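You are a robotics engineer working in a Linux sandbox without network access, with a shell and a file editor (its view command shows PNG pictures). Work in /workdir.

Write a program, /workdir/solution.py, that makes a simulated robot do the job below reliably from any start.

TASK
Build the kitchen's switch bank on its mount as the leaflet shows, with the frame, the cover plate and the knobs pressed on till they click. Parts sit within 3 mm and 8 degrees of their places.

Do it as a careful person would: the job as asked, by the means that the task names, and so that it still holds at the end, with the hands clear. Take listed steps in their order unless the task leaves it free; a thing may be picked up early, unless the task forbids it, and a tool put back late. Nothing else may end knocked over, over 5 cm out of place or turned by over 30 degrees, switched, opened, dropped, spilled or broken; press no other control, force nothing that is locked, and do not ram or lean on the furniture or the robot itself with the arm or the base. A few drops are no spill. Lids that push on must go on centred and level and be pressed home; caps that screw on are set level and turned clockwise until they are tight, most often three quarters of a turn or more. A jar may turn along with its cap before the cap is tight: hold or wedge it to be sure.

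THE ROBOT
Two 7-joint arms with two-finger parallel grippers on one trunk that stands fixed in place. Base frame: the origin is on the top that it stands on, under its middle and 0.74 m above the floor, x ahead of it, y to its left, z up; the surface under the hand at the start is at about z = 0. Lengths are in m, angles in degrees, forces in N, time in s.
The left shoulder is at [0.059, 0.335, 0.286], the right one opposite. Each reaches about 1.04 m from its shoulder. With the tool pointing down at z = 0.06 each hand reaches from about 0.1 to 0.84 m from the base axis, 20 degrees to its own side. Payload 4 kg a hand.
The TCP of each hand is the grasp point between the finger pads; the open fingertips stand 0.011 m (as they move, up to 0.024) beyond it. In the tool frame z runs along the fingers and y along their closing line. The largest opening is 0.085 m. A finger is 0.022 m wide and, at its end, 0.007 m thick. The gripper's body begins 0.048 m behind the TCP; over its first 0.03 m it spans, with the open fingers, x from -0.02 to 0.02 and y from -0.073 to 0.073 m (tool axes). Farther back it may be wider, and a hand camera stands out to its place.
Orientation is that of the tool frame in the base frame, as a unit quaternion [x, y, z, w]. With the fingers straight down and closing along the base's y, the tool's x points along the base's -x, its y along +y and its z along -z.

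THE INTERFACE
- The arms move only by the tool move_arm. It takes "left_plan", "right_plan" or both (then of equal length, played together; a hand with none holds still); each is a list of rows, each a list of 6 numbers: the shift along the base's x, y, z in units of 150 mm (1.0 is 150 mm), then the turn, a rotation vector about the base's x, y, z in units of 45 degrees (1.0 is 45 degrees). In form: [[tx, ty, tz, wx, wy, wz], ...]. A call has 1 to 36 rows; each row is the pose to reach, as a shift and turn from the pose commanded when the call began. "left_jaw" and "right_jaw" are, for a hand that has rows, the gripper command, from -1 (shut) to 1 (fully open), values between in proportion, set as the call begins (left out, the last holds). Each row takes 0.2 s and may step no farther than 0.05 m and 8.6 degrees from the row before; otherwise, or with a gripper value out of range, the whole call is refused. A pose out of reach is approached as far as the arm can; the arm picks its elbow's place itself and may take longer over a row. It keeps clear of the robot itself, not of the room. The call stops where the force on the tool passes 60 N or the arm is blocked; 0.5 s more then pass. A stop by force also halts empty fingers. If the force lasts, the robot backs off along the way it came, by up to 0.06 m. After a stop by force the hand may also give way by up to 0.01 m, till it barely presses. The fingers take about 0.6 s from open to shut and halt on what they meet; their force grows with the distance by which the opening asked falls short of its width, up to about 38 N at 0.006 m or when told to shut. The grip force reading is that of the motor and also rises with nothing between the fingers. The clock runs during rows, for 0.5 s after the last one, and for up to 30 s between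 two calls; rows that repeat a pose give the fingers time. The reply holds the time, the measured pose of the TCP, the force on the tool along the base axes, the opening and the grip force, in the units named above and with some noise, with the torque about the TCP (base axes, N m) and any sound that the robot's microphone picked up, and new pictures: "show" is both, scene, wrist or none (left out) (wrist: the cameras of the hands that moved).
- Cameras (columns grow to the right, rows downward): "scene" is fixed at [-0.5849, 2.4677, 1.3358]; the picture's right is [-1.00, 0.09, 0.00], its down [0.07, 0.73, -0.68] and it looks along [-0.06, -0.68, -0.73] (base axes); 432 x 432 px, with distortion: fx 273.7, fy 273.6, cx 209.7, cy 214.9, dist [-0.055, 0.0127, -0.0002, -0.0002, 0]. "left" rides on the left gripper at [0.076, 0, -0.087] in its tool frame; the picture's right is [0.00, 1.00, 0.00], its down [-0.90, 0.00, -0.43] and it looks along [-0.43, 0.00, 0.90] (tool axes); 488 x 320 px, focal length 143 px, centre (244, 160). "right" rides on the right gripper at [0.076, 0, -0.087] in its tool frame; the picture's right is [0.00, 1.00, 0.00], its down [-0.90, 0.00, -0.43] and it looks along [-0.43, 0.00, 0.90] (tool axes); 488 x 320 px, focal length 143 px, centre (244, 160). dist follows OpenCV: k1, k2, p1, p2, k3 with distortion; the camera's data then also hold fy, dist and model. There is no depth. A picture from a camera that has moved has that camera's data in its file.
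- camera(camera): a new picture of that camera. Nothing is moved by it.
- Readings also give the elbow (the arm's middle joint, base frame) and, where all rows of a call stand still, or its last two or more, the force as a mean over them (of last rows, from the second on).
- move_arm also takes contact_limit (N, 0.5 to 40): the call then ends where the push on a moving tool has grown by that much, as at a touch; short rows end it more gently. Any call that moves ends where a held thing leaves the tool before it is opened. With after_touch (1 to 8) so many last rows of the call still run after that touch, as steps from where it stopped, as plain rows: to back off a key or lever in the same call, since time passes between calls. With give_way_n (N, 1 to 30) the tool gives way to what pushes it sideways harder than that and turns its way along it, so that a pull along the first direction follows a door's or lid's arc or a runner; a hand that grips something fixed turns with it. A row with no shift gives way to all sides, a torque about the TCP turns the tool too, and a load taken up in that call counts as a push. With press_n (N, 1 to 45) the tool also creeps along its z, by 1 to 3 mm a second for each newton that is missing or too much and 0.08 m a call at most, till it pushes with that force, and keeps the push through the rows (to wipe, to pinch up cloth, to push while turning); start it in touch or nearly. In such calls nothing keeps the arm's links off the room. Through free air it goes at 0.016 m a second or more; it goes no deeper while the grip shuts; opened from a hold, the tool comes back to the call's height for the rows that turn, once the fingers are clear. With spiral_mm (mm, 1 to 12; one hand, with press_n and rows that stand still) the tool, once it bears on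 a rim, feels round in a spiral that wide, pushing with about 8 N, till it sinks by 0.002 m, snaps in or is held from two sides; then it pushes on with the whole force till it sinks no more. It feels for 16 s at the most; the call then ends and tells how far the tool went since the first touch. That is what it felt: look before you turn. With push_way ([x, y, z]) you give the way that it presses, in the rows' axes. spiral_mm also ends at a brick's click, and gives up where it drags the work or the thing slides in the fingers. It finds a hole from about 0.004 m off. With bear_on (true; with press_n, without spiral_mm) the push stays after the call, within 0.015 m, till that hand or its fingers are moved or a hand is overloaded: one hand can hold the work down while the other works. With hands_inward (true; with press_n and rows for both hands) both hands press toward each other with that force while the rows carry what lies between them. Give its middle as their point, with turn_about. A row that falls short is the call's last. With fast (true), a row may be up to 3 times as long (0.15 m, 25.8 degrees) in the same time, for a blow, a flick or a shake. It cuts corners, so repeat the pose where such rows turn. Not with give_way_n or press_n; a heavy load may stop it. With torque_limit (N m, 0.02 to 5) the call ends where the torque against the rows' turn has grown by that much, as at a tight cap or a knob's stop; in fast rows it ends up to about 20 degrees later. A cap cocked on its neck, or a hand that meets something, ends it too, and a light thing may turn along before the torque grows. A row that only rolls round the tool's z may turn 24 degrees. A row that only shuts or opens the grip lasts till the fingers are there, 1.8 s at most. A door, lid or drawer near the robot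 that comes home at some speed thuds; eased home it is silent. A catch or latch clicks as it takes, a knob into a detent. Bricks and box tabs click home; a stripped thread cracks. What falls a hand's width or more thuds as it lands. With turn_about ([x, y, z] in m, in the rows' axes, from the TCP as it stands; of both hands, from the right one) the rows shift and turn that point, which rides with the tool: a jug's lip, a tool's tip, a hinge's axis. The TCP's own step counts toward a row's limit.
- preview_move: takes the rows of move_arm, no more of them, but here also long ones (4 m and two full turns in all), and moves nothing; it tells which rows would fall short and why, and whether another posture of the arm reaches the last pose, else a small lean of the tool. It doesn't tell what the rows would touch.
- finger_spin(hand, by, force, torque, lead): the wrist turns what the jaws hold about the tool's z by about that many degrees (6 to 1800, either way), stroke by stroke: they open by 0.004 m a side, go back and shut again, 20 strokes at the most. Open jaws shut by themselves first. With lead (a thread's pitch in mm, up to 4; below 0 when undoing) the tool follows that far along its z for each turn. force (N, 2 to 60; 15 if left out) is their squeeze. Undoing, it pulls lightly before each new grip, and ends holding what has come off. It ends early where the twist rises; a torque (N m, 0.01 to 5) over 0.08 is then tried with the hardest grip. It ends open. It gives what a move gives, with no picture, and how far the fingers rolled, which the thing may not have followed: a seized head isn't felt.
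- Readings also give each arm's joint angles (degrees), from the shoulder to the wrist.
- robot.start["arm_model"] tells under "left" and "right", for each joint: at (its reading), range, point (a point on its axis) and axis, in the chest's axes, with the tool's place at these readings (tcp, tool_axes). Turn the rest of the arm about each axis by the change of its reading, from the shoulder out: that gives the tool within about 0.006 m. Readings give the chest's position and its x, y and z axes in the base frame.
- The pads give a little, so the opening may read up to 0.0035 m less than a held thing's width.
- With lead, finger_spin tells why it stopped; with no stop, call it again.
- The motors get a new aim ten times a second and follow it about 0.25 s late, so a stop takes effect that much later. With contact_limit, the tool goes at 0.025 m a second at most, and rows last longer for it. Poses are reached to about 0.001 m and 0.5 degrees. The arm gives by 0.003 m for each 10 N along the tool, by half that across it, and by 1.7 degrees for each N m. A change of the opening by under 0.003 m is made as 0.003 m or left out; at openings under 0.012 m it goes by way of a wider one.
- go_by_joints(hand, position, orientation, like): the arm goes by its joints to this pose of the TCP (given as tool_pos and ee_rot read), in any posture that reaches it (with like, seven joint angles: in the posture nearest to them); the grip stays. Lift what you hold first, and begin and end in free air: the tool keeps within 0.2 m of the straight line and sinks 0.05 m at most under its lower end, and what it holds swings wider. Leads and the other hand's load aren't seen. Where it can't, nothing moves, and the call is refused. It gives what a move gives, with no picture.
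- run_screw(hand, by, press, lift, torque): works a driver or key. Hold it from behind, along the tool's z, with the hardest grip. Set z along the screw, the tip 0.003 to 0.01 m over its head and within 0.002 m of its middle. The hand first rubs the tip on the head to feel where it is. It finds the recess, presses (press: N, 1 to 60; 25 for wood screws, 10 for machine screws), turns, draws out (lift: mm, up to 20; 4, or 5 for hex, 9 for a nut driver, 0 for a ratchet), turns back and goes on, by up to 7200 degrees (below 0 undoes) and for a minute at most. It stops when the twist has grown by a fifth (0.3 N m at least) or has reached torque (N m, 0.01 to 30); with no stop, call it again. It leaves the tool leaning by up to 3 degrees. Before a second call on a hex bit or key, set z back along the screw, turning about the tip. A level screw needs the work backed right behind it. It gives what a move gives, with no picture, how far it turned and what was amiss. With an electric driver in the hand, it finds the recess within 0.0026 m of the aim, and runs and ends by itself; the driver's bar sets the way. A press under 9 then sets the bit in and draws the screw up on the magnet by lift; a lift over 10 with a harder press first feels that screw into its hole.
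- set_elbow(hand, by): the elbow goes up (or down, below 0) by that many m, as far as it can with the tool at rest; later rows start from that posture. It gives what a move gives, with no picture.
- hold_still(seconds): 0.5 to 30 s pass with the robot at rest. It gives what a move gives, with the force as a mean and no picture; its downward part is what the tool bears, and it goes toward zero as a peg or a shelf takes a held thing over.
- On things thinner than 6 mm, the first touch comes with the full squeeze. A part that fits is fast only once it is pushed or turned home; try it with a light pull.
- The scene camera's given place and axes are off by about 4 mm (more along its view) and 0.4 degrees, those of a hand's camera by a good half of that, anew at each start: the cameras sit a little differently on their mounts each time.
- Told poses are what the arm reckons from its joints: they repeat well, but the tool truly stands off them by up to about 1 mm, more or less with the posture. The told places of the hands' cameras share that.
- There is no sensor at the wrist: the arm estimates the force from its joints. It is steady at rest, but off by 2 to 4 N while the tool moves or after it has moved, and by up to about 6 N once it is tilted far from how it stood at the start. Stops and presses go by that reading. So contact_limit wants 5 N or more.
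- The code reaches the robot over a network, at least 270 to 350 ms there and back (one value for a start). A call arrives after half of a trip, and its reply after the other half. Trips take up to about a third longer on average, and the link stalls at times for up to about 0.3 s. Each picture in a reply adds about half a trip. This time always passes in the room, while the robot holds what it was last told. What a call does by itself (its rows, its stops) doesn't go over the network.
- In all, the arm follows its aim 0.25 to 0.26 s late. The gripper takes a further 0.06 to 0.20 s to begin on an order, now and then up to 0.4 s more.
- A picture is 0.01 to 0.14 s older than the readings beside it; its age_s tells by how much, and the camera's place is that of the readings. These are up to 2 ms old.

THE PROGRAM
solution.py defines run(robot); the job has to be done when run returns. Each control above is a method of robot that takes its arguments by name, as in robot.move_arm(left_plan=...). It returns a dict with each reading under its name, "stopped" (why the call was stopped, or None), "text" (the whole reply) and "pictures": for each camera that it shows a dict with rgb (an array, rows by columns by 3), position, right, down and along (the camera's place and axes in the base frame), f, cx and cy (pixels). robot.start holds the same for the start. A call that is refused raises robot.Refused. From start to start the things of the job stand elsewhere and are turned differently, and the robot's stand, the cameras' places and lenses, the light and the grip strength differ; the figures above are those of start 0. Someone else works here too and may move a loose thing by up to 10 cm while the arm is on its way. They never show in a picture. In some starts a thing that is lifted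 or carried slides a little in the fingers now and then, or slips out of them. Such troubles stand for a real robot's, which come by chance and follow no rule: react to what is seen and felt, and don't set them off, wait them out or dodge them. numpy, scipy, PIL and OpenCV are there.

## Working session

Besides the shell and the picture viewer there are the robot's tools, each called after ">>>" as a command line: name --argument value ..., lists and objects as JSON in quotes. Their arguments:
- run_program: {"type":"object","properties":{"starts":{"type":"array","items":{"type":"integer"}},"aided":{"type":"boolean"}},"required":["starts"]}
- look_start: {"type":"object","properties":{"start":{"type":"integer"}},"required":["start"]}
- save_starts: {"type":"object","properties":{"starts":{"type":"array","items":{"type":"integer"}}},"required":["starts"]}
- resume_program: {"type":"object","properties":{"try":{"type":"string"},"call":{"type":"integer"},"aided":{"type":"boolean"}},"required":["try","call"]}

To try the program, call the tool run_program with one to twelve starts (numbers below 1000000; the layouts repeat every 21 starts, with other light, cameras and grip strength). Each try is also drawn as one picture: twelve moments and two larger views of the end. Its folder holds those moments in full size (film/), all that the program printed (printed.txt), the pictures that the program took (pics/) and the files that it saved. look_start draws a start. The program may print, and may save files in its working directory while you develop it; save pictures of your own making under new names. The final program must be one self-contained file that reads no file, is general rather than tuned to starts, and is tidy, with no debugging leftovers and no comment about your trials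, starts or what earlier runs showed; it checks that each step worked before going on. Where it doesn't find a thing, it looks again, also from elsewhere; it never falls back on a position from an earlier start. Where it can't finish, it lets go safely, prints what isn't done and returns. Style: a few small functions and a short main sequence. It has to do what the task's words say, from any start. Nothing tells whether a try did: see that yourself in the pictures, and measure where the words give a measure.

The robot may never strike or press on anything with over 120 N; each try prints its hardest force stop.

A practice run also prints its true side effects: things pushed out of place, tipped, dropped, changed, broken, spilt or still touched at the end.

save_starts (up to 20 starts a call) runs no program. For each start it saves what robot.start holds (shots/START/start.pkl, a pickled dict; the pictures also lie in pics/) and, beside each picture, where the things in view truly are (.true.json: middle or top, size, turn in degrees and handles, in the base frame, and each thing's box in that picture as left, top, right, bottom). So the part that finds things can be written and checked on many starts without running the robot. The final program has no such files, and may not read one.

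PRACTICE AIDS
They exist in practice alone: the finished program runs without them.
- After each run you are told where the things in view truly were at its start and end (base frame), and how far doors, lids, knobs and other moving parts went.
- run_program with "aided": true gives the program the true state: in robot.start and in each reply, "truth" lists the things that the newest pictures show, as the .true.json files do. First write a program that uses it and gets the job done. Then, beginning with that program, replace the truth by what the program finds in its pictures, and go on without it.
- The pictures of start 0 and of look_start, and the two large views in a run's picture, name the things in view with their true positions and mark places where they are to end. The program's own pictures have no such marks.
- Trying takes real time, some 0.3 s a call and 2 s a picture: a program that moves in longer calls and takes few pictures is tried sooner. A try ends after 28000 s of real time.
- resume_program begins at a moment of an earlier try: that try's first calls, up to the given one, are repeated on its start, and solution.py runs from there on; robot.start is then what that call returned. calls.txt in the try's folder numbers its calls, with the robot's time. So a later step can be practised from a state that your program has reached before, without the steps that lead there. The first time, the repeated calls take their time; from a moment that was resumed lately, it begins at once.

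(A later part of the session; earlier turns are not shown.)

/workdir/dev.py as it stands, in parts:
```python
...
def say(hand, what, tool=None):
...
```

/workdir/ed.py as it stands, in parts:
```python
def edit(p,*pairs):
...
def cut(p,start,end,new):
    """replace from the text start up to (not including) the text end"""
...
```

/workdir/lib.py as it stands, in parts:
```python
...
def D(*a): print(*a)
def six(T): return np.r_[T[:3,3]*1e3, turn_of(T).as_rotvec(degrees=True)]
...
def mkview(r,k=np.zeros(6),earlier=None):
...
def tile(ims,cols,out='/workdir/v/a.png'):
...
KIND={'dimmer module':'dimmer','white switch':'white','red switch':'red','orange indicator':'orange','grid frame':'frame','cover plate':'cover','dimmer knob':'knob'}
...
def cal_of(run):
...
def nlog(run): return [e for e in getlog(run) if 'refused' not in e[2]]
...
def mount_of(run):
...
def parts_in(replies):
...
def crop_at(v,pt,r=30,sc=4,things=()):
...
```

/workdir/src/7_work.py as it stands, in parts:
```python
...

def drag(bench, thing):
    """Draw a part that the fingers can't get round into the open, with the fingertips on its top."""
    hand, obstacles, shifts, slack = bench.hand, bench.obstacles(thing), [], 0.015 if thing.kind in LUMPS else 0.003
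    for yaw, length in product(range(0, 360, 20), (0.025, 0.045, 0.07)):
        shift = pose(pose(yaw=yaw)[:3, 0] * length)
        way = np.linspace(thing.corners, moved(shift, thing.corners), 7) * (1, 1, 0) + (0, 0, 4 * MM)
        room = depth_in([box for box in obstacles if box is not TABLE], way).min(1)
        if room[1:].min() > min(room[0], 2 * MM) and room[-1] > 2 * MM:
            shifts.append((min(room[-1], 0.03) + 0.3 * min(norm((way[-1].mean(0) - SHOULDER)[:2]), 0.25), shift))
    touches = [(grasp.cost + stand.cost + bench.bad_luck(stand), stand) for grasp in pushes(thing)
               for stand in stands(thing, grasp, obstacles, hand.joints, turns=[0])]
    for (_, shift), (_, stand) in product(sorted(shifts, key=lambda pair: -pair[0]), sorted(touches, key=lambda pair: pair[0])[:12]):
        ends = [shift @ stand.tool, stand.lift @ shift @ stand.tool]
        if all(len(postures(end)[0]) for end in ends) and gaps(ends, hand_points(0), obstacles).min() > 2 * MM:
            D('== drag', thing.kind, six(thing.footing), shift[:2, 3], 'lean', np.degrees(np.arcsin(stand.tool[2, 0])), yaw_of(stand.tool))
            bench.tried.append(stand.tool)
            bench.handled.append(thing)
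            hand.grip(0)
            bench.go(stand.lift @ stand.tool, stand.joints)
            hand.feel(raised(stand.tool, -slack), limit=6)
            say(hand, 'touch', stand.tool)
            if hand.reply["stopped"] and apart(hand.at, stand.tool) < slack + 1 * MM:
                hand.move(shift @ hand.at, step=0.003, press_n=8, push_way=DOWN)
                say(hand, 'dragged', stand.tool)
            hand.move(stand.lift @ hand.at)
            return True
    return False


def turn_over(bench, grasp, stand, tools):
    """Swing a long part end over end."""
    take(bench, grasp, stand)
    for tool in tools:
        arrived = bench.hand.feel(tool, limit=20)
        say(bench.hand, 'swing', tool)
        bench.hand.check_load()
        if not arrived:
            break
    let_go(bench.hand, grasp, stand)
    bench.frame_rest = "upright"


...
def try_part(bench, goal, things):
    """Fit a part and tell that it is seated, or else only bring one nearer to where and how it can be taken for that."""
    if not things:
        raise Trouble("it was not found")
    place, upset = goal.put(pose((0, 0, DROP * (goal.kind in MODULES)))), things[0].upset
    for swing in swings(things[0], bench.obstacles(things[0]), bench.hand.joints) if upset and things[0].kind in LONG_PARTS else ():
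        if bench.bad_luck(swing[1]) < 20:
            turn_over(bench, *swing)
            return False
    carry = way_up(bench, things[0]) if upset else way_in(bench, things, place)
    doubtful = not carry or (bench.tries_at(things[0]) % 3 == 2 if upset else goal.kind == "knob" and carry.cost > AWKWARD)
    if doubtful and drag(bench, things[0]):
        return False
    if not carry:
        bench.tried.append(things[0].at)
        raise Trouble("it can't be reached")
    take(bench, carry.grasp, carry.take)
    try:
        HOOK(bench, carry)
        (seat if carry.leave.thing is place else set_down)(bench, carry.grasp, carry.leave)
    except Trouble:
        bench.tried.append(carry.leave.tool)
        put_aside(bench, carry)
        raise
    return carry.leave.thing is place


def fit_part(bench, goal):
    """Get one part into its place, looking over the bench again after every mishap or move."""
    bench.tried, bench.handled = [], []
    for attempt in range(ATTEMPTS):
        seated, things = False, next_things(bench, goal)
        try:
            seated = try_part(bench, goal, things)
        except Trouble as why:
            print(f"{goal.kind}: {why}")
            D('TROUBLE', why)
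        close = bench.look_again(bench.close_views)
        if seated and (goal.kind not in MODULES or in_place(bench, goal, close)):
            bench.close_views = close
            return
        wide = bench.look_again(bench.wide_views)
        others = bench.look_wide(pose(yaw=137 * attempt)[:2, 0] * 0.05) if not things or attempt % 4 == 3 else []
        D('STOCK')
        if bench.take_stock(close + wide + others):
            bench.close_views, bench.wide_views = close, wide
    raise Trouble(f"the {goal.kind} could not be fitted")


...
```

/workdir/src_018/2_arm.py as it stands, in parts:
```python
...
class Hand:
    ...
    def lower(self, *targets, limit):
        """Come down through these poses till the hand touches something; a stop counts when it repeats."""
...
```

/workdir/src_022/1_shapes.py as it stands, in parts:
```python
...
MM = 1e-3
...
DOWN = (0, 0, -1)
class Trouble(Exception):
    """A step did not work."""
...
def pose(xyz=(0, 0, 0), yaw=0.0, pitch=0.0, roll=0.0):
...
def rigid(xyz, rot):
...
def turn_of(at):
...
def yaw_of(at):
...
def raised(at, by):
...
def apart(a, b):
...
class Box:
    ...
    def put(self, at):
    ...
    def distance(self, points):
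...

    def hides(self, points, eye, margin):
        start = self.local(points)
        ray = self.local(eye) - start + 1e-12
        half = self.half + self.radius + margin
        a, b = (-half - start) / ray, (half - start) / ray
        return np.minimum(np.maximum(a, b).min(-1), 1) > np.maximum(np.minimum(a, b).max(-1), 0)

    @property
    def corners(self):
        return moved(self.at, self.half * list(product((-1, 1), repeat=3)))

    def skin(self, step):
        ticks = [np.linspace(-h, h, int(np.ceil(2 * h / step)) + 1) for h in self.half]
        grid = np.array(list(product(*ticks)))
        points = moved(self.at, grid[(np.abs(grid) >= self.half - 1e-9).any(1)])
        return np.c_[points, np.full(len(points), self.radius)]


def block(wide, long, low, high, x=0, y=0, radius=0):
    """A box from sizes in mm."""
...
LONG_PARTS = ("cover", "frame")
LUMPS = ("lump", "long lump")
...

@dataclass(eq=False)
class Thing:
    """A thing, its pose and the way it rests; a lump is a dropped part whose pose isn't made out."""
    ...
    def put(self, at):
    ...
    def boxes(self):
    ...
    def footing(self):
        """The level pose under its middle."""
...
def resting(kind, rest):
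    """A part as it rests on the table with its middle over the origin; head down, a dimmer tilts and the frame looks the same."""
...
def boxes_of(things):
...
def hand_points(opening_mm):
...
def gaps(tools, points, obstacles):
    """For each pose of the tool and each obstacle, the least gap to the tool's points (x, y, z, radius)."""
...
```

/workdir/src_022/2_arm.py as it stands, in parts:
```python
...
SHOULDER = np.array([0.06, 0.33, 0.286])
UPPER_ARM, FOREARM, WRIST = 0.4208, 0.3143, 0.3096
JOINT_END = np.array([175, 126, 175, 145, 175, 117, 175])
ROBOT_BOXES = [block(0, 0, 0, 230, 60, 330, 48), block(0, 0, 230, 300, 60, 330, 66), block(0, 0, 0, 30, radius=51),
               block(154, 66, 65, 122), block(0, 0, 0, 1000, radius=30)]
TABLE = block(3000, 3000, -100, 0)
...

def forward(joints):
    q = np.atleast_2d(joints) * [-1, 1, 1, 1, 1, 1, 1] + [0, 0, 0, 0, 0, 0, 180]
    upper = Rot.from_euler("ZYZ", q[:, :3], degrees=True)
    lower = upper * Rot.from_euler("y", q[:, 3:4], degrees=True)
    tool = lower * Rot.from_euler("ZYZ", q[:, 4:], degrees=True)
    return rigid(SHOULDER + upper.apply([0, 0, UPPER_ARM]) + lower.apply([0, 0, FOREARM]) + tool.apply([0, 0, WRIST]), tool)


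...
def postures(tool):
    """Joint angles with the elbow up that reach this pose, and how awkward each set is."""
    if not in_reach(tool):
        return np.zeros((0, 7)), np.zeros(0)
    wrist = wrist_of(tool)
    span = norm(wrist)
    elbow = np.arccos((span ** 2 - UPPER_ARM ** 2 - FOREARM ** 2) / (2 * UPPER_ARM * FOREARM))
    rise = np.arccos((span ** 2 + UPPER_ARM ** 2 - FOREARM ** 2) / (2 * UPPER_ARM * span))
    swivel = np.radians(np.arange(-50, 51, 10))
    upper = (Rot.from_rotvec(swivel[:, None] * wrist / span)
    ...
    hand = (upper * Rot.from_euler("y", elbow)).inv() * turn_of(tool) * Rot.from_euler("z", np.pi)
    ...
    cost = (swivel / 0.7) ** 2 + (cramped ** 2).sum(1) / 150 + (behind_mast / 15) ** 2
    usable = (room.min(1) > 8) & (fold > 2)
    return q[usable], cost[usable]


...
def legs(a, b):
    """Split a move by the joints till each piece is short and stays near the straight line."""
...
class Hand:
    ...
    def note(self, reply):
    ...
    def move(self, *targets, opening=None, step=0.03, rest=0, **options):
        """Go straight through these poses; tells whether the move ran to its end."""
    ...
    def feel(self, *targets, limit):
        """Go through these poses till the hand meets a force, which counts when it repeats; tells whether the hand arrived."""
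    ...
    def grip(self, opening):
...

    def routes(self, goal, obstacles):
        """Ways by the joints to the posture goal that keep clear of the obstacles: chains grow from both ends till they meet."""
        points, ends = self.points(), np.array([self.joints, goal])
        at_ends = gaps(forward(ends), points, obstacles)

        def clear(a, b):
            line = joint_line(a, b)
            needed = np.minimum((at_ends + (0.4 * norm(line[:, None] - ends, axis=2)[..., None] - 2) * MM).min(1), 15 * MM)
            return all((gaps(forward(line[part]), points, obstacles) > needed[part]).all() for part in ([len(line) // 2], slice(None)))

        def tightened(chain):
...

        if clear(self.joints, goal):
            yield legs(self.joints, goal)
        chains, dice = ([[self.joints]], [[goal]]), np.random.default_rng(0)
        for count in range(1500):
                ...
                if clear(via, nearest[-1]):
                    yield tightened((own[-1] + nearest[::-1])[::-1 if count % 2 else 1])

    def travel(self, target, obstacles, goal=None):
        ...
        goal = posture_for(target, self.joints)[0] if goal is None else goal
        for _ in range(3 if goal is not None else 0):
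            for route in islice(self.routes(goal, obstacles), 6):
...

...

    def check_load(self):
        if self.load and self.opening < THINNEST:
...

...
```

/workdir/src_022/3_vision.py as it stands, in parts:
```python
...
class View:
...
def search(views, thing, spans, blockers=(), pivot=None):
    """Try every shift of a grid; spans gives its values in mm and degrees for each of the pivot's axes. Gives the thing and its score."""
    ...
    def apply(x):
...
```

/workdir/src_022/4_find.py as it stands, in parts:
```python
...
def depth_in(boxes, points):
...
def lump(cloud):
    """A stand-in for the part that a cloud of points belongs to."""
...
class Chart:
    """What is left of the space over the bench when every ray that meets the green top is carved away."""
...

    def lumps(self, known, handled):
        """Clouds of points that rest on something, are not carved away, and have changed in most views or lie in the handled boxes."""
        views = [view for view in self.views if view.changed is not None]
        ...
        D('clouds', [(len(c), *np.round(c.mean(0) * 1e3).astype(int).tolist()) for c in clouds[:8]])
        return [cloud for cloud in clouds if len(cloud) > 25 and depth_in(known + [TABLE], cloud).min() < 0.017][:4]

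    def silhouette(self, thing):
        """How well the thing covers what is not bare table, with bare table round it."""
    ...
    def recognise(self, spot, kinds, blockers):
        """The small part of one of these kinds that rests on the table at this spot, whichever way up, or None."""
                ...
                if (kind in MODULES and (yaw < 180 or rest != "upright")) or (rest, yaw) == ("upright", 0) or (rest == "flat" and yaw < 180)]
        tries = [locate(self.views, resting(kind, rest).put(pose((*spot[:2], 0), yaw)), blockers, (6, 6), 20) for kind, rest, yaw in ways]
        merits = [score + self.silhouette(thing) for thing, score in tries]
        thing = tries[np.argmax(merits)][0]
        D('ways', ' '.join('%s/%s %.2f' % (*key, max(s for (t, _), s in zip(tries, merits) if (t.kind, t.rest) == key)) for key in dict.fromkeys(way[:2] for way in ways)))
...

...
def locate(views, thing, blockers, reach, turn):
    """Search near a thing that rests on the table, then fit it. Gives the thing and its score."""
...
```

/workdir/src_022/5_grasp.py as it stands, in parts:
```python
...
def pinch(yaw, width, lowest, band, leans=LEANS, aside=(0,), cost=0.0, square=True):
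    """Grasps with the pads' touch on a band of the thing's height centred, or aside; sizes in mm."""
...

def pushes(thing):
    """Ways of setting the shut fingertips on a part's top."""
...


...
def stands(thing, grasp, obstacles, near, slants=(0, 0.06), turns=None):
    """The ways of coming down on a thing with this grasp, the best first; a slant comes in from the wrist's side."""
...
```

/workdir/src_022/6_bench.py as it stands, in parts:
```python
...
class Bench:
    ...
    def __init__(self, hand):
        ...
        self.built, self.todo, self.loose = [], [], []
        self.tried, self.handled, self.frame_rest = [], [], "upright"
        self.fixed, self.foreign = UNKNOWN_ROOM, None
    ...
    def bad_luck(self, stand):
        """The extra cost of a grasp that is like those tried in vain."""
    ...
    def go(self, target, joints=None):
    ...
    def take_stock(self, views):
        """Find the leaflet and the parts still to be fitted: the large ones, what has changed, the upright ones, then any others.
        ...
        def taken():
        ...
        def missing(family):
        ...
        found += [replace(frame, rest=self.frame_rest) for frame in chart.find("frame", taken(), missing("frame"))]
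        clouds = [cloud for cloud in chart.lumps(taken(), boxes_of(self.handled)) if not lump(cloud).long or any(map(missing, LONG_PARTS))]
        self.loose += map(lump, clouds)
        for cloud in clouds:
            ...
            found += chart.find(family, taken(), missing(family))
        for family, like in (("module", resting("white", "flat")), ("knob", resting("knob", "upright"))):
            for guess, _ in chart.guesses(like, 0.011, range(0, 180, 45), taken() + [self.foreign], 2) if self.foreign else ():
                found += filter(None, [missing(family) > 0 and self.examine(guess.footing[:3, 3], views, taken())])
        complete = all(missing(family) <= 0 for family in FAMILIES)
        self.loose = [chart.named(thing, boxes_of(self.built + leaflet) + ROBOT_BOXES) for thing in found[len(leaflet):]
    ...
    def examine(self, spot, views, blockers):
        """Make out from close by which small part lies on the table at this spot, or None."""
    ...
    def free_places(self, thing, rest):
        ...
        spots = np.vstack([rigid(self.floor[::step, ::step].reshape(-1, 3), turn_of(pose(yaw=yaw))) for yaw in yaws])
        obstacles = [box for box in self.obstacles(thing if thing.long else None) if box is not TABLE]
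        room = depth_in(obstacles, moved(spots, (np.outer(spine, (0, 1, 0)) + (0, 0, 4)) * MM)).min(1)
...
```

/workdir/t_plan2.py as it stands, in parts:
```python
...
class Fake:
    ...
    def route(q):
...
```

```bash
cd /workdir; cat > drags.py <<'E'
import sys,re,glob
for f in sorted(sum((glob.glob(f'runs/{p}*/dev.txt') for p in sys.argv[1:]),[])):
    L=open(f).read().splitlines()
    for i,l in enumerate(L):
        if '== drag' in l:
            m=re.search(r'drag (.*?) \[(.*?)\] \[(.*?)\] lean (\S+) (\S+)',l); v=[float(x) for x in m[2].split()]
            touch=next((re.search(r'off (\[.*?\])',k)[1] for k in L[i:i+4] if '] touch' in k),None); dr=next((re.search(r'off (\[.*?\])',k)[1] for k in L[i:i+5] if '] dragged' in k),None)
            fd=next((k for k in L[i:] if '] found' in k),''); it=re.findall(r'([a-z/ ]+)\((-?\d+),(-?\d+),',fd.split('found')[-1])
            it=sorted(it,key=lambda t:(int(t[1])-v[0])**2+(int(t[2])-v[1])**2)[:1]
            print(f.split('/')[1],l.split()[0],m[1],[round(x) for x in v[:3]],m[3],'lean',m[4][:4],'touch',touch,dr,'->',[(t[0].strip(),round(int(t[1])-v[0]),round(int(t[2])-v[1])) for t in it])
E
python drags.py 011 012 02 | sed 's/  */ /g' | cut -c1-170 | head -50
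```

```text
Traceback (most recent call last):
  File "/workdir/drags.py", line 6, in <module>
    m=re.search(r'drag (.*?) \[(.*?)\] \[(.*?)\] lean (\S+) (\S+)',l); v=[float(x) for x in m[2].split()]
                                                                                            ~^^^
TypeError: 'NoneType' object is not subscriptable
```

```bash
cd /workdir; python drags.py 02 | sed 's/  */ /g' | cut -c1-170 | head -50
```

```text
021_start46 [421] knob [143, 416, 0] -0.03 0.06 lean 30.0 touch [0. 0.1 0.4] [-34.7 57.9 -14. ] -> [('knob', -7, 8)]
021_start46 [466] knob [136, 424, 0] -0.03 0.06 lean 30.0 touch [-0.2 -0. 0.5] [-34.6 60.8 -3.5] -> [('knob', -24, 36)]
022_start16 [315] cover [345, 453, 0] 0.04 0. lean 18.0 touch [ 0. -0. -0.7] [44.1 -0.1 -0.8] -> [('cover', 39, 1)]
022_start19 [328] cover [344, 441, 0] 0.04 0. lean 17.9 touch [ 0.4 0.3 -0.7] [43.8 0.3 -1. ] -> [('cover', 38, -2)]
023_start11 [145] dimmer [177, 566, 0] 0.03 0. lean 17.9 touch [-0. -0.2 -0.7] [23.9 0.9 -1. ] -> [('dimmer/flat', 25, 2)]
023_start11 [344] dimmer [226, 601, 0] 0.02 0.01 lean 18.0 touch [-0.1 0.2 -2.6] None -> [('dimmer/head down', 0, 0)]
023_start11 [445] dimmer [129, 602, 0] 0.03 0. lean 17.9 touch [ 0.3 0.1 -2.6] None -> [('dimmer/head down', 3, 1)]
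023_start11 [651] dimmer [224, 602, 0] 0.03 0. lean 17.9 touch [ 0.1 -0. -1.5] None -> [('dimmer/edgeways', 0, 0)]
023_start11 [1356] white [449, 396, 0] 0. -0.02 lean 18.0 touch [-0.3 -0.1 -1.2] None -> [('white/flat', 0, 0)]
023_start12 [1228] lump [283, 258, 1] 0.03 0. lean 18.0 touch [ 0.2 0.3 -2.7] [26.1 -0.7 -6.8] -> [('knob/head down', 18, -10)]
023_start12 [1690] knob [396, 321, 0] 0.03 0. lean 18.0 touch [-0.3 0.1 -0.1] [25.8 -0.1 -3.3] -> [('knob', 6, 5)]
023_start4 [1225] knob [142, 415, 0] -0.03 0.06 lean 30.0 touch [ 0.2 -0.5 0.4] [-34.7 58.7 -13.7] -> [('knob', -7, 10)]
023_start4 [1286] knob [135, 425, 0] -0.03 0.06 lean 30.0 touch [-0. -0.2 0.3] [-34.7 59.5 -13.8] -> [('knob/flat', -19, 23)]
023_start4 [1343] knob [116, 448, 0] -0.01 0.07 lean 24.0 touch [-0.3 -0.2 -0.1] [-11.9 65.1 -20.5] -> [('knob/flat', 1, 1)]
023_start6 [911] knob [107, 658, 0] 0.03 0. lean 18.0 touch [-0.4 0.3 -0. ] [25.1 0.5 -2.7] -> [('knob/flat', 21, -8)]
023_start6 [1407] knob [104, 374, 0] 0.05 0.04 lean 54.0 touch None None -> [('knob', 1, 0)]
023_start6 [1487] knob [105, 374, 0] 0.04 0.06 lean 54.0 touch None None -> [('knob', -1, 0)]
023_start6 [1547] knob [104, 374, 0] 0.05 0.04 lean 42.0 touch [12.3 0.3 9.2] None -> [('knob', 1, 0)]
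023_start6 [1607] knob [104, 374, 0] 0.05 0.04 lean 42.0 touch None None -> [('knob', 0, 0)]
023_start6 [1665] knob [104, 374, 0] 0.04 0.06 lean 48.0 touch [14.9 -8.4 13.3] None -> [('knob', 1, 0)]
023_start6 [1729] knob [105, 374, 0] 0.05 0.04 lean 54.0 touch None None -> [('knob', -1, 0)]
023_start6 [1776] knob [104, 374, 0] 0.07 -0.02 lean 60.0 touch None None -> [('knob', 1, 0)]
023_start6 [1837] knob [105, 374, 0] 0.04 0.06 lean 54.0 touch None None -> []
023_start9 [223] dimmer [183, 207, 0] -0.07 -0.02 lean 23.9 touch [-0.1 -0.1 -0.6] [-64.9 -23.7 -1.1] -> [('knob', -13, -44)]
023_start9 [546] lump [626, 537, 0] -0.03 0.03 lean 48.0 touch [ -0.3 -0.6 -15.3] None -> [('lump/upright', 8, -3)]
023_start9 [618] lump [634, 534, 0] 0.02 0.02 lean 60.0 touch None None -> [('lump/upright', 5, -2)]
023_start9 [957] knob [539, 176, 0] -0.04 -0.06 lean 6.0 touch [ 0.6 0.1 -0.6] None -> [('knob/flat', 17, -2)]
023_start9 [1261] lump [591, 222, 65] -0.07 0. lean 6.0 touch [ -0.5 -0.7 -14.3] None -> [('lump/upright', -24, -25)]
```

```bash
cd /workdir; cat t_ways.py | cut -c1-220; echo ------; cat t_ways2.py | cut -c1-220; echo -----; cat t_soft2.py | cut -c1-220; cat t_soft_data.py | cut -c1-220
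```

```text
from lib import *
import sys
rows=[]
for d in sorted(sum((glob.glob(f'runs/{p}*/log.pkl') for p in sys.argv[1:]),[])):
    run=d.split('/')[1]; log=nlog(run); spot=None
    for l in open(f'runs/{run}/dev.txt'):
        w=l.split()
        if len(w)<3: continue
        if w[1]=='examine': spot=np.array(re.search(r'examine \[(.*?)\]',l)[1].split(),float)*1e-3; a=int(w[0][1:-1])
        if w[1]=='ways' and spot is not None:
            b=int(w[0][1:-1]); P=[t for t in parts_in([e[2] for e in log[a:b+1]]) if norm(np.array(t['centre'][:2])-spot[:2])<.02]
            ways={m[0]:float(m[1]) for m in re.findall(r'(\w+/[a-z ]+?) (-?\d\.\d+)',l.split('ways ',1)[1])}
            t=P[0] if P else None
            rows.append((run,b,t and KIND[t['name']],t and t['tilt'],t and t['centre'][2],ways,t and norm(np.array(t['centre'][:2])-spot[:2])))
pickle.dump(rows,open('ways.pk','wb'))
------
import pickle,numpy as np
np.set_printoptions(precision=2,suppress=True,linewidth=240)
rows=pickle.load(open('/workdir/ways.pk','rb'))
for name,f in (('up',lambda t:t<20),('flat',lambda t:60<t<120),('down',lambda t:t>160)):
    R=[r for r in rows if r[2]=='knob' and f(r[3]) and 'knob/flat' in r[5]]
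    print('knob',name,len(R),'diff',np.sort([r[5]['knob/upright']-r[5]['knob/flat'] for r in R])[[0,-1]],'vs module',np.sort([max(r[5]['knob/upright'],r[5]['knob/flat'])-max([v for k,v in r[5].items() if 'knob' not in k]
print('nothing',[(r[0][4:],r[1],max(r[5],key=r[5].get),max(r[5].values())) for r in rows if r[2] is None and max(r[5].values())>.34])
bad=0
for r in rows:
    if r[2] and r[2]!='knob':
        best=max(r[5],key=r[5].get); kind='dimmer' if r[2]=='dimmer' else 'white'
        rest='upright' if r[3]<20 else 'head down' if r[3]>125 else 'flat' if r[4]<.0135 else 'edgeways'
        if best!=kind+'/'+rest or r[5][best]<.4: print(r[0],r[1],r[2],r[3],r[4],best,r[5][best],r[5].get(kind+'/'+rest),round(r[6]*1e3)); bad+=1
print(bad,'of',sum(bool(r[2] and r[2]!='knob') for r in rows))
-----
from lib import *
data=pickle.load(open('soft.pk','rb')); res={}
for d in data:
    vs=[mkview(r,d['k']) for r in d['rs']]; ch=Chart(vs,d['M'])
    known=[Thing('mount',d['M'])]+[Thing(KIND[t['name']],pose((*t['centre'][:2],0),t['yaw']+90)) for t in d['parts'] if t not in d['up'] and t['centre'][2]<.025]
    taken=boxes_of(known)+ROBOT_BOXES
    for t in d['up']:
        knob=t['name'][-4:]=='knob'; like=resting('knob' if knob else 'white','flat')
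        G=list(ch.guesses(like,.015,range(0,180,45),taken,25))
        G=[(g,s,ch.silhouette(g),norm(g.footing[:2,3]-t['centre'][:2])<.012,any(norm(g.footing[:2,3]-u['centre'][:2])<.025 for u in d['up'])) for g,s in G]
        tr=[x for x in G if x[3]]; junk=[x for x in G if not x[4]]
        if not tr: print('MISS',d['run'],d['n'],t['name'],t['centre'],t['tilt']); continue
        x=tr[0]; r1=sum(j[1]>x[1] for j in junk); r2=sum(j[1]+j[2]>x[1]+x[2] for j in junk)
        res.setdefault(knob,[]).append((x[1],x[2],r1,r2,max(j[1]+j[2] for j in junk)))
        if r2>0: print(d['run'],d['n'],t['name'],t['centre'],round(float(x[1]),2),round(float(x[2]),2),r1,r2,[((j[0].footing[:2,3]*1e3).round().tolist()) for j in junk if j[1]+j[2]>x[1]+x[2]][:3])
for k,v in res.items():
    v=np.array(v); print(k,len(v),'fill',np.sort(v[:,0])[:6],'sil',np.sort(v[:,1])[:6],'sum',np.sort(v[:,0]+v[:,1])[:8],'r1',np.sort(v[:,2])[-8:],'r2',np.sort(v[:,3])[-8:],'junk',np.percentile(v[:,4],[10,50,90]))
"""collect STOCK situations with upset small parts: views (replies) + truth"""
from lib import *
import sys
out=[]
for d in sorted(glob.glob('runs/023*/log.pkl')+glob.glob('runs/015*/log.pkl')):
    run=d.split('/')[1]; log=nlog(run); k=cal_of(run); M=mount_of(run); done=set()
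    for n in marks(run,'STOCK'):
        rs=[]; i=n
        while len(rs)<10 and i>n-60:
            if 'left' in (log[i][2].get('pictures') or {}): rs.append(log[i][2])
            i-=1
        P=parts_in(rs); up=[t for t in P if t['tilt']>20 and t['centre'][2]<.025 and 'frame' not in t['name'] and 'cover' not in t['name']]
        key=tuple(sorted((round(t['centre'][0]*100),round(t['centre'][1]*100)) for t in up))
        if not up or key in done: continue
        done.add(key)
        out.append(dict(run=run,n=n,k=k,M=M,rs=[{x:(y if x!='pictures' else {'left':y['left']}) for x,y in r.items() if x in('pictures','left_tool_pos','left_ee_rot','left_joint angles','left_grip_width')} for r in rs[::
    print(run,len(out))
pickle.dump(out,open('soft.pk','wb'))
```

```bash
cd /workdir; cat > e1.py <<'E'
from ed import *
A='src/2_arm.py'
edit(A,('''ROBOT_BOXES = [block(0, 0, 0, 230, 60, 330, 48), block(0, 0, 230, 300, 60, 330, 66), block(0, 0, 0, 30, radius=51),
               block(154, 66, 65, 122), block(0, 0, 0, 1000, radius=30)]''',
'''MAST = block(0, 0, 0, 800, radius=28).put(pose((0, 0, 0.1), pitch=-17))
ROBOT_BOXES = [block(0, 0, 0, 230, 60, 330, 48), block(0, 0, 230, 300, 60, 330, 66), block(0, 0, 0, 30, radius=51), block(154, 66, 65, 122), MAST]'''),
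('''def forward(joints):
    q = np''','''def skeleton(joints):
    """The elbow, the wrist and the tool's pose for each row of joint angles."""
    q = np'''),
('''    return rigid(SHOULDER + upper.apply([0, 0, UPPER_ARM]) + lower.apply([0, 0, FOREARM]) + tool.apply([0, 0, WRIST]), tool)
''','''    elbow = SHOULDER + upper.apply([0, 0, UPPER_ARM])
    wrist = elbow + lower.apply([0, 0, FOREARM])
    return elbow, wrist, rigid(wrist + tool.apply([0, 0, WRIST]), tool)


def forward(joints):
    return skeleton(joints)[2]


def forearm_gap(elbow, wrist):
    """How much room the forearm has toward the mast and toward the right arm's side."""
    return np.minimum(MAST.distance(np.linspace(elbow, wrist, 8)).min(0) - 0.05, wrist[..., 1] + 0.23)
'''),
('''    usable = (room.min(1) > 8) & (fold > 2)
''','''    usable = (room.min(1) > 8) & (fold > 2) & (forearm_gap(SHOULDER + upper.apply([0, 0, UPPER_ARM]), SHOULDER + wrist) > 0.02)
'''),
('''    def routes(self, goal, obstacles):
        """Ways by the joints to the posture goal that keep clear of the obstacles: chains grow from both ends till they meet."""
        points, ends = self.points(), np.array([self.joints, goal])
        at_ends = gaps(forward(ends), points, obstacles)

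''','''    def route(self, goal, obstacles):
        """A way by the joints to the posture goal that keeps clear of the obstacles, or None: chains grow from both ends till they meet."""
        def room(joints):
            elbow, wrist, tools = skeleton(joints)
            return np.c_[gaps(tools, points, obstacles), forearm_gap(elbow, wrist)]

'''),
('''(gaps(forward(line[part]), points, obstacles) > needed[part])''','''(room(line[part]) > needed[part])'''),
('''        if clear(self.joints, goal):
            yield legs(self.joints, goal)
''','''        points, ends = self.points(), np.array([self.joints, goal])
        at_ends = room(ends)
        if clear(self.joints, goal):
            return legs(self.joints, goal)
'''),
('''                    yield tightened((own[-1] + nearest[::-1])[::-1 if count % 2 else 1])
''','''                    return tightened((own[-1] + nearest[::-1])[::-1 if count % 2 else 1])
        return None
'''))
cut(A,"        for _ in range(3 if goal is not None else 0):","    def check_load",'''        route = goal is not None and self.route(goal, obstacles)
        if not route:
            raise Trouble("no clear way for the arm")
        for q, at in zip(route, [*forward(route)[:-1], target]):
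            if not self.go_by_joints(at, q):
                self.move(raised(self.at, 0.03))
                self.check_load()
                raise Trouble("the arm was stopped on its way")

    def go_by_joints(self, at, q):
        """Go to a pose in the posture q, and where that is refused, follow the same way by rows; tells whether the hand arrived."""
        try:
            self.note(self.robot.go_by_joints(hand="left", position=at[:3, 3].tolist(),
                                              orientation=turn_of(at).as_quat().tolist(), like=q.tolist()))
        except self.robot.Refused:
            vias = forward(np.linspace(self.joints, q, int(np.abs(q - self.joints).max() / 20) + 2))[1:-1]
            return all(self.move(via) for via in [*vias, at]) and apart(self.at, at) < 5 * MM
        self.aim = self.at if self.reply["stopped"] else at
        return not self.reply["stopped"]

''')
F='src/4_find.py'
edit(F,('''    def lumps(self, known, handled):
        """Clouds of points that rest on something, are not carved away, and have changed in most views or lie in the handled boxes."""''',
'''    def lumps(self, known, supports, handled):
        """Clouds of points that rest on a support, are not carved away, and have changed in most views or lie in the handled boxes."""'''),
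('depth_in(known + [TABLE], cloud).min() < 0.017','depth_in(supports + [TABLE], cloud).min() < 0.017'),
('''        tries = [locate(self.views, resting(kind, rest).put(pose((*spot[:2], 0), yaw)), blockers, (6, 6), 20) for kind, rest, yaw in ways]
        merits = [score + self.silhouette(thing) for thing, score in tries]
''','''        guesses = [resting(kind, rest).put(pose(yaw=yaw)) for kind, rest, yaw in ways]
        tries = [locate(self.views, guess.put(pose((spot - guess.middle) * (1, 1, 0))), blockers, (7, 7), 20) for guess in guesses]
        merits = [score + self.silhouette(thing) - 0.1 * (thing.kind == "knob" and not thing.upset) for thing, score in tries]
'''))
edit('src/1_shapes.py',('''    @property
    def upset(self):''','''    @property
    def middle(self):
        return np.average([box.at[:3, 3] for box in self.boxes], 0, [box.half.prod() for box in self.boxes])

    @property
    def upset(self):'''))
B='src/6_bench.py'
edit(B,('''        self.tried, self.handled, self.frame_rest = [], [], "upright"''','''        self.tried, self.handled, self.searched, self.frame_rest = [], [], [], "upright"'''),
('''        clouds = [cloud for cloud in chart.lumps(taken(), boxes_of(self.handled)) if not lump(cloud).long or any(map(missing, LONG_PARTS))]
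''','''        clouds = [cloud for cloud in chart.lumps(taken(), boxes_of(self.built + found[len(leaflet):]), boxes_of(self.handled))
                  if not lump(cloud).long or any(map(missing, LONG_PARTS))]
'''),
('''        for family, like in (("module", resting("white", "flat")), ("knob", resting("knob", "upright"))):
            for guess, _ in chart.guesses(like, 0.011, range(0, 180, 45), taken() + [self.foreign], 2) if self.foreign else ():
                found += filter(None, [missing(family) > 0 and self.examine(guess.footing[:3, 3], views, taken())])
''','''        for family, kind in (("module", "white"), ("knob", "knob")) * 2:
            if missing(family) > 0 and self.foreign and (guess := chart.likeliest(kind, taken() + [self.foreign] + boxes_of(self.searched[-8:]))):
                part = self.examine(guess.middle, views, taken())
                (found if part else self.searched).append(part or guess)
'''),
('self.obstacles(thing if thing.long else None)','self.obstacles(None if thing.kind == "lump" else thing)'))
edit(F,('''    def lumps(self''','''    def likeliest(self, kind, taken):
        """The best guess of where a small part of this kind may lie on its side, or None."""
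        guesses = self.guesses(resting(kind, "flat"), 0.015, range(0, 180, 45), taken, 12)
        return max(guesses, key=lambda pair: pair[1] + self.silhouette(pair[0]), default=[None])[0]

    def lumps(self'''))
G='src/5_grasp.py'
cut(G,"def pushes(thing):","@dataclass(eq=False)\nclass Stand",'''def pushes(thing, way):
    """Ways of setting the shut fingertips on a part's top, near the edge that trails as it is drawn this way."""
    corners = thing.corners - thing.footing[:3, 3]
    spot, top = pose(thing.footing[:3, 3] + way * max(0.6 * (corners @ way).min(), -7 * MM)), corners[:, 2].max() / MM
    return [replace(grasp, play=0).put(inv(thing.at) @ spot @ pose(yaw=yaw))
            for yaw in range(0, 360, 15) for grasp in pinch(0, 0, top, (top - 1, top + 0.5))]


''')
W='src/7_work.py'
cut(W,"def drag(bench, thing):","def turn_over",'''def drags(bench, thing):
    """Ways of drawing a part into the open with the fingertips on its top, the best first: the stand and the shift."""
    obstacles, shifts = bench.obstacles(thing), []
    for yaw, length in product(range(0, 360, 20), (0.025, 0.045, 0.07)):
        shift = pose(yaw=yaw)[:3, 0] * length
        way = np.linspace(thing.corners, thing.corners + shift, 7) * (1, 1, 0) + (0, 0, 4 * MM)
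        room = depth_in([box for box in obstacles if box is not TABLE], way).min(1)
        if room[1:].min() > min(room[0], 2 * MM) and room[-1] > 2 * MM:
            shifts.append((min(room[-1], 0.03) + 0.3 * min(norm((way[-1].mean(0) - SHOULDER)[:2]), 0.25), shift))
    for _, shift in sorted(shifts, key=lambda pair: -pair[0])[:15]:
        touches = [(grasp.cost + stand.cost + bench.bad_luck(stand), stand) for grasp in pushes(thing, shift / norm(shift))
                   for stand in stands(thing, grasp, obstacles, bench.hand.joints, turns=[0])]
        for _, stand in sorted(touches, key=lambda pair: pair[0])[:12]:
            ends = [pose(shift) @ stand.tool, stand.lift @ pose(shift) @ stand.tool]
            if all(len(postures(end)[0]) for end in ends) and gaps(ends, hand_points(0), obstacles).min() > 2 * MM:
                yield stand, pose(shift)


def drag(bench, stand, shift):
    hand, thing = bench.hand, stand.thing
    slack = 0.015 if thing.kind in LUMPS else 0.006
    D('== drag', thing.kind, six(thing.footing), shift[:2, 3], 'lean', np.degrees(np.arcsin(stand.tool[2, 0])), yaw_of(stand.tool))
    bench.tried.append(stand.tool)
    bench.handled.append(thing)
    hand.grip(0)
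    bench.go(stand.lift @ stand.tool, stand.joints)
    hand.feel(raised(stand.tool, -slack), limit=6)
    say(hand, 'touch', stand.tool)
    if hand.reply["stopped"] and apart(hand.at, stand.tool) < slack + 1 * MM:
        hand.move(shift @ hand.at, step=0.003, press_n=8, push_way=DOWN)
        say(hand, 'dragged', stand.tool)
    hand.move(stand.lift @ hand.at)


''')
edit(W,('''    if doubtful and drag(bench, things[0]):
        return False
''','''    if doubtful and (way := next(drags(bench, things[0]), None)):
        drag(bench, *way)
        return False
'''),
('''        except Trouble as why:
            print(f"{goal.kind}: {why}")''','''        except (Trouble, bench.hand.robot.Refused) as why:
            print(f"{goal.kind}: {why}")'''),
('''        if bench.take_stock(close + wide + others):''','''        if len(close + wide + others) > 3 and bench.take_stock(close + wide + others):'''),
('''    bench.tried, bench.handled = [], []
''','''    bench.tried, bench.handled, bench.searched = [], [], []
'''))
E
cp -r src src_023; python e1.py && ./mk.sh && echo ok; cat t_rec2.py | cut -c1-200; cat t_rec_data.py | cut -c1-200
```

```text
ok
from lib import *
import collections,sys
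R=pickle.load(open('rec.pk','rb')); res=pickle.load(open('rec_res.pk','rb'))
def sil(f,a): return np.average(f[:,0]-a*f[:,1],weights=f[:,2]) if len(f) else 0
def true_of(o):
    if not o['truth']: return ('ghost','')
    t=o['truth'][0]; k=KIND[t['name']].replace('red','white').replace('orange','white'); tl=t['tilt']
    return k,('upright' if tl<10 or k=='knob' and tl>170 else 'head down' if tl>120 else 'flat' if tl>85.5 or k=='knob' else 'edgeways')
for w,a in ((0,1),(.3,1),(.5,1),(1,1),(.5,2),(1,2)):
    bad=[];tr=[];gh=[];mg=[]
    for o,r in zip(R,res):
        sc=[s+w*sil(f,a) for k,rest,ft,s,f in r]; i=np.argmax(sc); T=true_of(o)
        if T[0]=='ghost': gh.append(sc[i]); continue
        tr.append(sc[i])
        mg.append(max(s for s,x in zip(sc,r) if x[:2]==T)-max(s for s,x in zip(sc,r) if x[:2]!=T))
        if r[i][:2]!=T: bad.append((o['run'][2:],o['n'],'/'.join(T),'/'.join(r[i][:2]),round(sc[i],2)))
    print(w,a,'true',np.sort(tr)[:6],'ghost',np.sort(gh)[-4:],'margins',np.sort(mg)[:8]); print('   ',len(bad),str(bad).replace('np.float64','')[:500])
from lib import *
import sys
out=[]
for pre in sys.argv[1:]:
  for f in sorted(glob.glob(f'runs/{pre}*/dev.txt')):
    run=f.split('/')[1]; log=None; seen=[]; stock=None
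    for l in open(f):
        w=l.split()
        if len(w)>2 and w[1]=='STOCK': stock=int(w[0][1:-1])
        if len(w)>2 and w[1]=='lump': mid=np.array(re.search(r'lump \d+ \[(.*?)\]',l)[1].split(),float)*1e-3; n0=int(w[0][1:-1])
        if len(w)>2 and w[1]=='ways':
            n=int(w[0][1:-1]); log=log or nlog(run); stock=stock if stock and n0-stock<40 else n0
            if any(norm(mid-m)<.006 for m in seen): continue
            seen.append(mid)
            pic=lambda a,b:[{k:v for k,v in e[2].items() if k!='text'} for e in log[a:b] if 'left' in (e[2].get('pictures') or {})]
            near=pic(n0+1,n+1); far=sorted(pic(max(1,stock-30),stock+1)[-10:],key=lambda r:norm(np.array(r['pictures']['left']['position'])-mid))[:3]
            T=[t for t in parts_in(near+far) if norm(np.array(t['centre'][:2])-mid[:2])<.02]
            out.append(dict(run=run,n=n,mid=mid,near=near,far=far,truth=T[:1],cal=cal_of(run),mount=mount_of(run)))
pickle.dump(out,open('rec.pk','wb')); print(len(out),sum(not o['truth'] for o in out))
```

```bash
cd /workdir; cat > t_rec3.py <<'E'
"""re-run recognise on logged examine situations: python t_rec3.py PREFIX..."""
from lib import *
import lib,sys,time
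lib.D=lambda *a:None
n=bad=0; t0=time.time()
for f in sorted(sum((glob.glob(f'runs/{p}*/dev.txt') for p in sys.argv[1:]),[])):
    run=f.split('/')[1]; log=nlog(run); k=cal_of(run); M=mount_of(run); seen=[]; stock=0
    for l in open(f):
        w=l.split()
        if len(w)<2: continue
        if w[1]=='STOCK': stock=int(w[0][1:-1])
        if w[1]=='examine': spot=np.array(re.search(r'examine \[(.*?)\]',l)[1].split(),float)*1e-3; a=int(w[0][1:-1])
        if w[1]=='ways' and stock:
            b=int(w[0][1:-1])
            if any(norm(spot[:2]-m[:2])<.008 for m in seen): continue
            seen.append(spot)
            pic=lambda a,b:[e[2] for e in log[a:b] if 'left' in (e[2].get('pictures') or {})]
            near=pic(a+1,b+1); far=sorted(pic(max(1,stock-30),stock+1)[-10:],key=lambda r:norm(np.array(r['pictures']['left']['position'])-spot))[:3]
            P=parts_in(near+far); T=[t for t in P if norm(np.array(t['centre'][:2])-spot[:2])<.02]
            th=Chart([mkview(r,k) for r in near+far],M).recognise(spot,['dimmer','knob','white'],ROBOT_BOXES+Thing('mount',M).boxes)
            if T:
                t=T[0]; kind=KIND[t['name']].replace('red','white').replace('orange','white'); tl=t['tilt']
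                tr=kind,('upright' if tl<20 else 'head down' if tl>125 else 'flat' if t['centre'][2]<.0135 or kind=='knob' else 'edgeways')
            else: tr=None
            got=th and (th.kind,th.rest); n+=1
            if got!=tr: bad+=1; print(run,b,spot*1e3,tr,T and (T[0]['tilt'],T[0]['centre']),got,flush=True)
print(bad,'of',n,time.time()-t0)
E
(OMP_NUM_THREADS=1 timeout 560 python t_rec3.py 023_start0 023_start4 023_start9 > o1.txt 2>&1 &) ; OMP_NUM_THREADS=1 timeout 560 python t_rec3.py 023_start1 023_start6 > o2.txt 2>&1; sleep 5; cat o1.txt o2.txt | cut -c1-200 | head -40
```

```text
023_start4 389 [107.35 622.43  14.45] ('dimmer', 'flat') (87, [0.107, 0.634, 0.012]) None
023_start9 825 [545.   171.94  50.1 ] None [] ('knob', 'flat')
023_start11 94 [236.43 596.54  13.94] ('dimmer', 'flat') (87, [0.247, 0.597, 0.012]) None
023_start11 103 [258.71 607.52   9.1 ] ('dimmer', 'flat') (87, [0.247, 0.597, 0.012]) None
```

```bash
cd /workdir; sleep 20; cat o1.txt o2.txt | cut -c1-200 | head -40; pgrep -f t_rec3; python tl.py 023_start4 340 420 ways lump clouds| cut -c1-250; python tl.py 023_start11 60 150 ways lump clouds
```

```text
023_start4 389 [107.35 622.43  14.45] ('dimmer', 'flat') (87, [0.107, 0.634, 0.012]) None
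023_start9 825 [545.   171.94  50.1 ] None [] ('knob', 'flat')
023_start11 94 [236.43 596.54  13.94] ('dimmer', 'flat') (87, [0.247, 0.597, 0.012]) None
023_start11 103 [258.71 607.52   9.1 ] ('dimmer', 'flat') (87, [0.247, 0.597, 0.012]) None
[345] DROP dimmer 0.0 [ 21.9 579.6 148.1]
[345] TROUBLE dropped for practice
[369] clouds [(142, 110, 645, 14), (29, 107, 622, 14)]
[369] lump 142 [109.6 644.6 14.0] [ 97.5 637.3 3. ] [121.5 653.3 27. ]
[369] examine [109.6 644.6 14.0]
[379] ways dimmer 0.33 dimmer/flat 0.39 dimmer/edgeways 0.28 dimmer/head down 0.31 knob 0.20 knob/flat 0.32 white 0.34 white/flat 0.46 white/edgeways 0.29 white/head down 0.44
[379] lump 29 [107.3 622.4 14.4] [101.5 617.3 7. ] [113.5 625.3 23. ]
[379] examine [107.3 622.4 14.4]
[389] ways dimmer 0.13 dimmer/flat 0.24 dimmer/edgeways 0.16 dimmer/head down 0.05 knob 0.06 knob/flat 0.19 white 0.12 white/flat 0.22 white/edgeways 0.07 white/head down 0.11
[389] found +leaflet(452,462,-2) cover(390,464,-3) white/flat(108,638,-101) lump(107,622,0) orange(441,743,12) white(386,708,-105) red(333,705,136) white(241,755,22) dimmer(198,677,56) knob(140,234,0)
[389] stage flat [ 9.55 653.3 0. -0. -0. -45. ] lean 12.0
[389] == white flat [ 108.1 637.5 -0. -0. -0. -100.8] width 0.0384 lean 12.0 cost 2.4477
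[61] DROP dimmer 0.0 [171.5 543.5 148.8]
[61] TROUBLE dropped for practice
[85] clouds [(53, 236, 597, 14), (40, 259, 608, 9), (16, 255, 607, 85)]
[85] lump 53 [236.4 596.5 13.9] [233.4 588.9 3. ] [241.4 604.9 27. ]
[85] examine [236.4 596.5 13.9]
[94] ways dimmer 0.28 dimmer/flat 0.36 dimmer/edgeways 0.23 dimmer/head down 0.19 knob 0.09 knob/flat 0.23 white 0.25 white/flat 0.21 white/edgeways 0.20 white/head down 0.25
[94] lump 40 [258.7 607.5 9.1 ] [253.4 600.9 3. ] [261.4 616.9 19. ]
[94] examine [258.7 607.5 9.1 ]
[103] ways dimmer -0.36 dimmer/flat -0.33 dimmer/edgeways -0.37 dimmer/head down -0.35 knob -0.36 knob/flat -0.35 white -0.34 white/flat -0.36 white/edgeways -0.38 white/head down -0.32
[103] found +leaflet(478,341,1) cover(397,338,0) dimmer/flat(240,603,-176) lump(259,608,0) red(403,580,125) white(271,521,-105) orange(450,358,-4) white(110,514,144) dimmer(371,500,58) dimmer(318,623,
[103] stage upright [153.4 600.9 0. 0. 0. -45. ] lean 48.0
[103] == dimmer flat [ 240.4 603.0 0. 0. 0. -176.3] width 0.032 lean -39.0 cost 3.7956
[109] TROUBLE it is no longer where it was
[134] clouds [(206, 180, 565, 16)]
[134] lump 206 [179.5 565.3 15.9] [165.4 548.9 3. ] [193.4 584.9 35. ]
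[134] examine [179.5 565.3 15.9]
[145] ways dimmer 0.32 dimmer/flat 0.54 dimmer/edgeways 0.37 dimmer/head down 0.32 knob 0.14 knob/flat 0.20 white 0.28 white/flat 0.45 white/edgeways 0.29 white/head down 0.45
[145] found +dimmer/flat(177,566,-85) -lump(259,608) dimmer/flat(240,603)
[145] stage flat [249.4 600.9 0. 0. -0. -90. ] lean 12.0
[145] == drag dimmer [177.4 565.5 -0. 0. 0. -85.3] [0.03 0. ] lean 17.9 -55.3
```

```bash
cd /workdir; sleep 5; cat o1.txt o2.txt | cut -c1-200 | head -40; pgrep -f t_rec3; cat > t_x.py <<'E'
from lib import *
ims=[]
for run,a,b,p in (('023_start4',369,379,(.107,.634,.012)),('023_start11',85,94,(.247,.597,.012))):
    log=nlog(run); k=cal_of(run)
    V=[mkview(e[2],k) for e in log[a+1:b+1] if 'left' in (e[2].get('pictures') or {})]+sorted([mkview(e[2],k) for e in log[a-24:a+1] if 'left' in (e[2].get('pictures') or {})],key=lambda v:norm(v.eye-p))[:3]
    ims+=[crop_at(v,p,24,4) for v in V]
tile(ims,6)
E
python t_x.py
```

```text
023_start4 389 [107.35 622.43  14.45] ('dimmer', 'flat') (87, [0.107, 0.634, 0.012]) None
023_start9 825 [545.   171.94  50.1 ] None [] ('knob', 'flat')
023_start11 94 [236.43 596.54  13.94] ('dimmer', 'flat') (87, [0.247, 0.597, 0.012]) None
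023_start11 103 [258.71 607.52   9.1 ] ('dimmer', 'flat') (87, [0.247, 0.597, 0.012]) None
```

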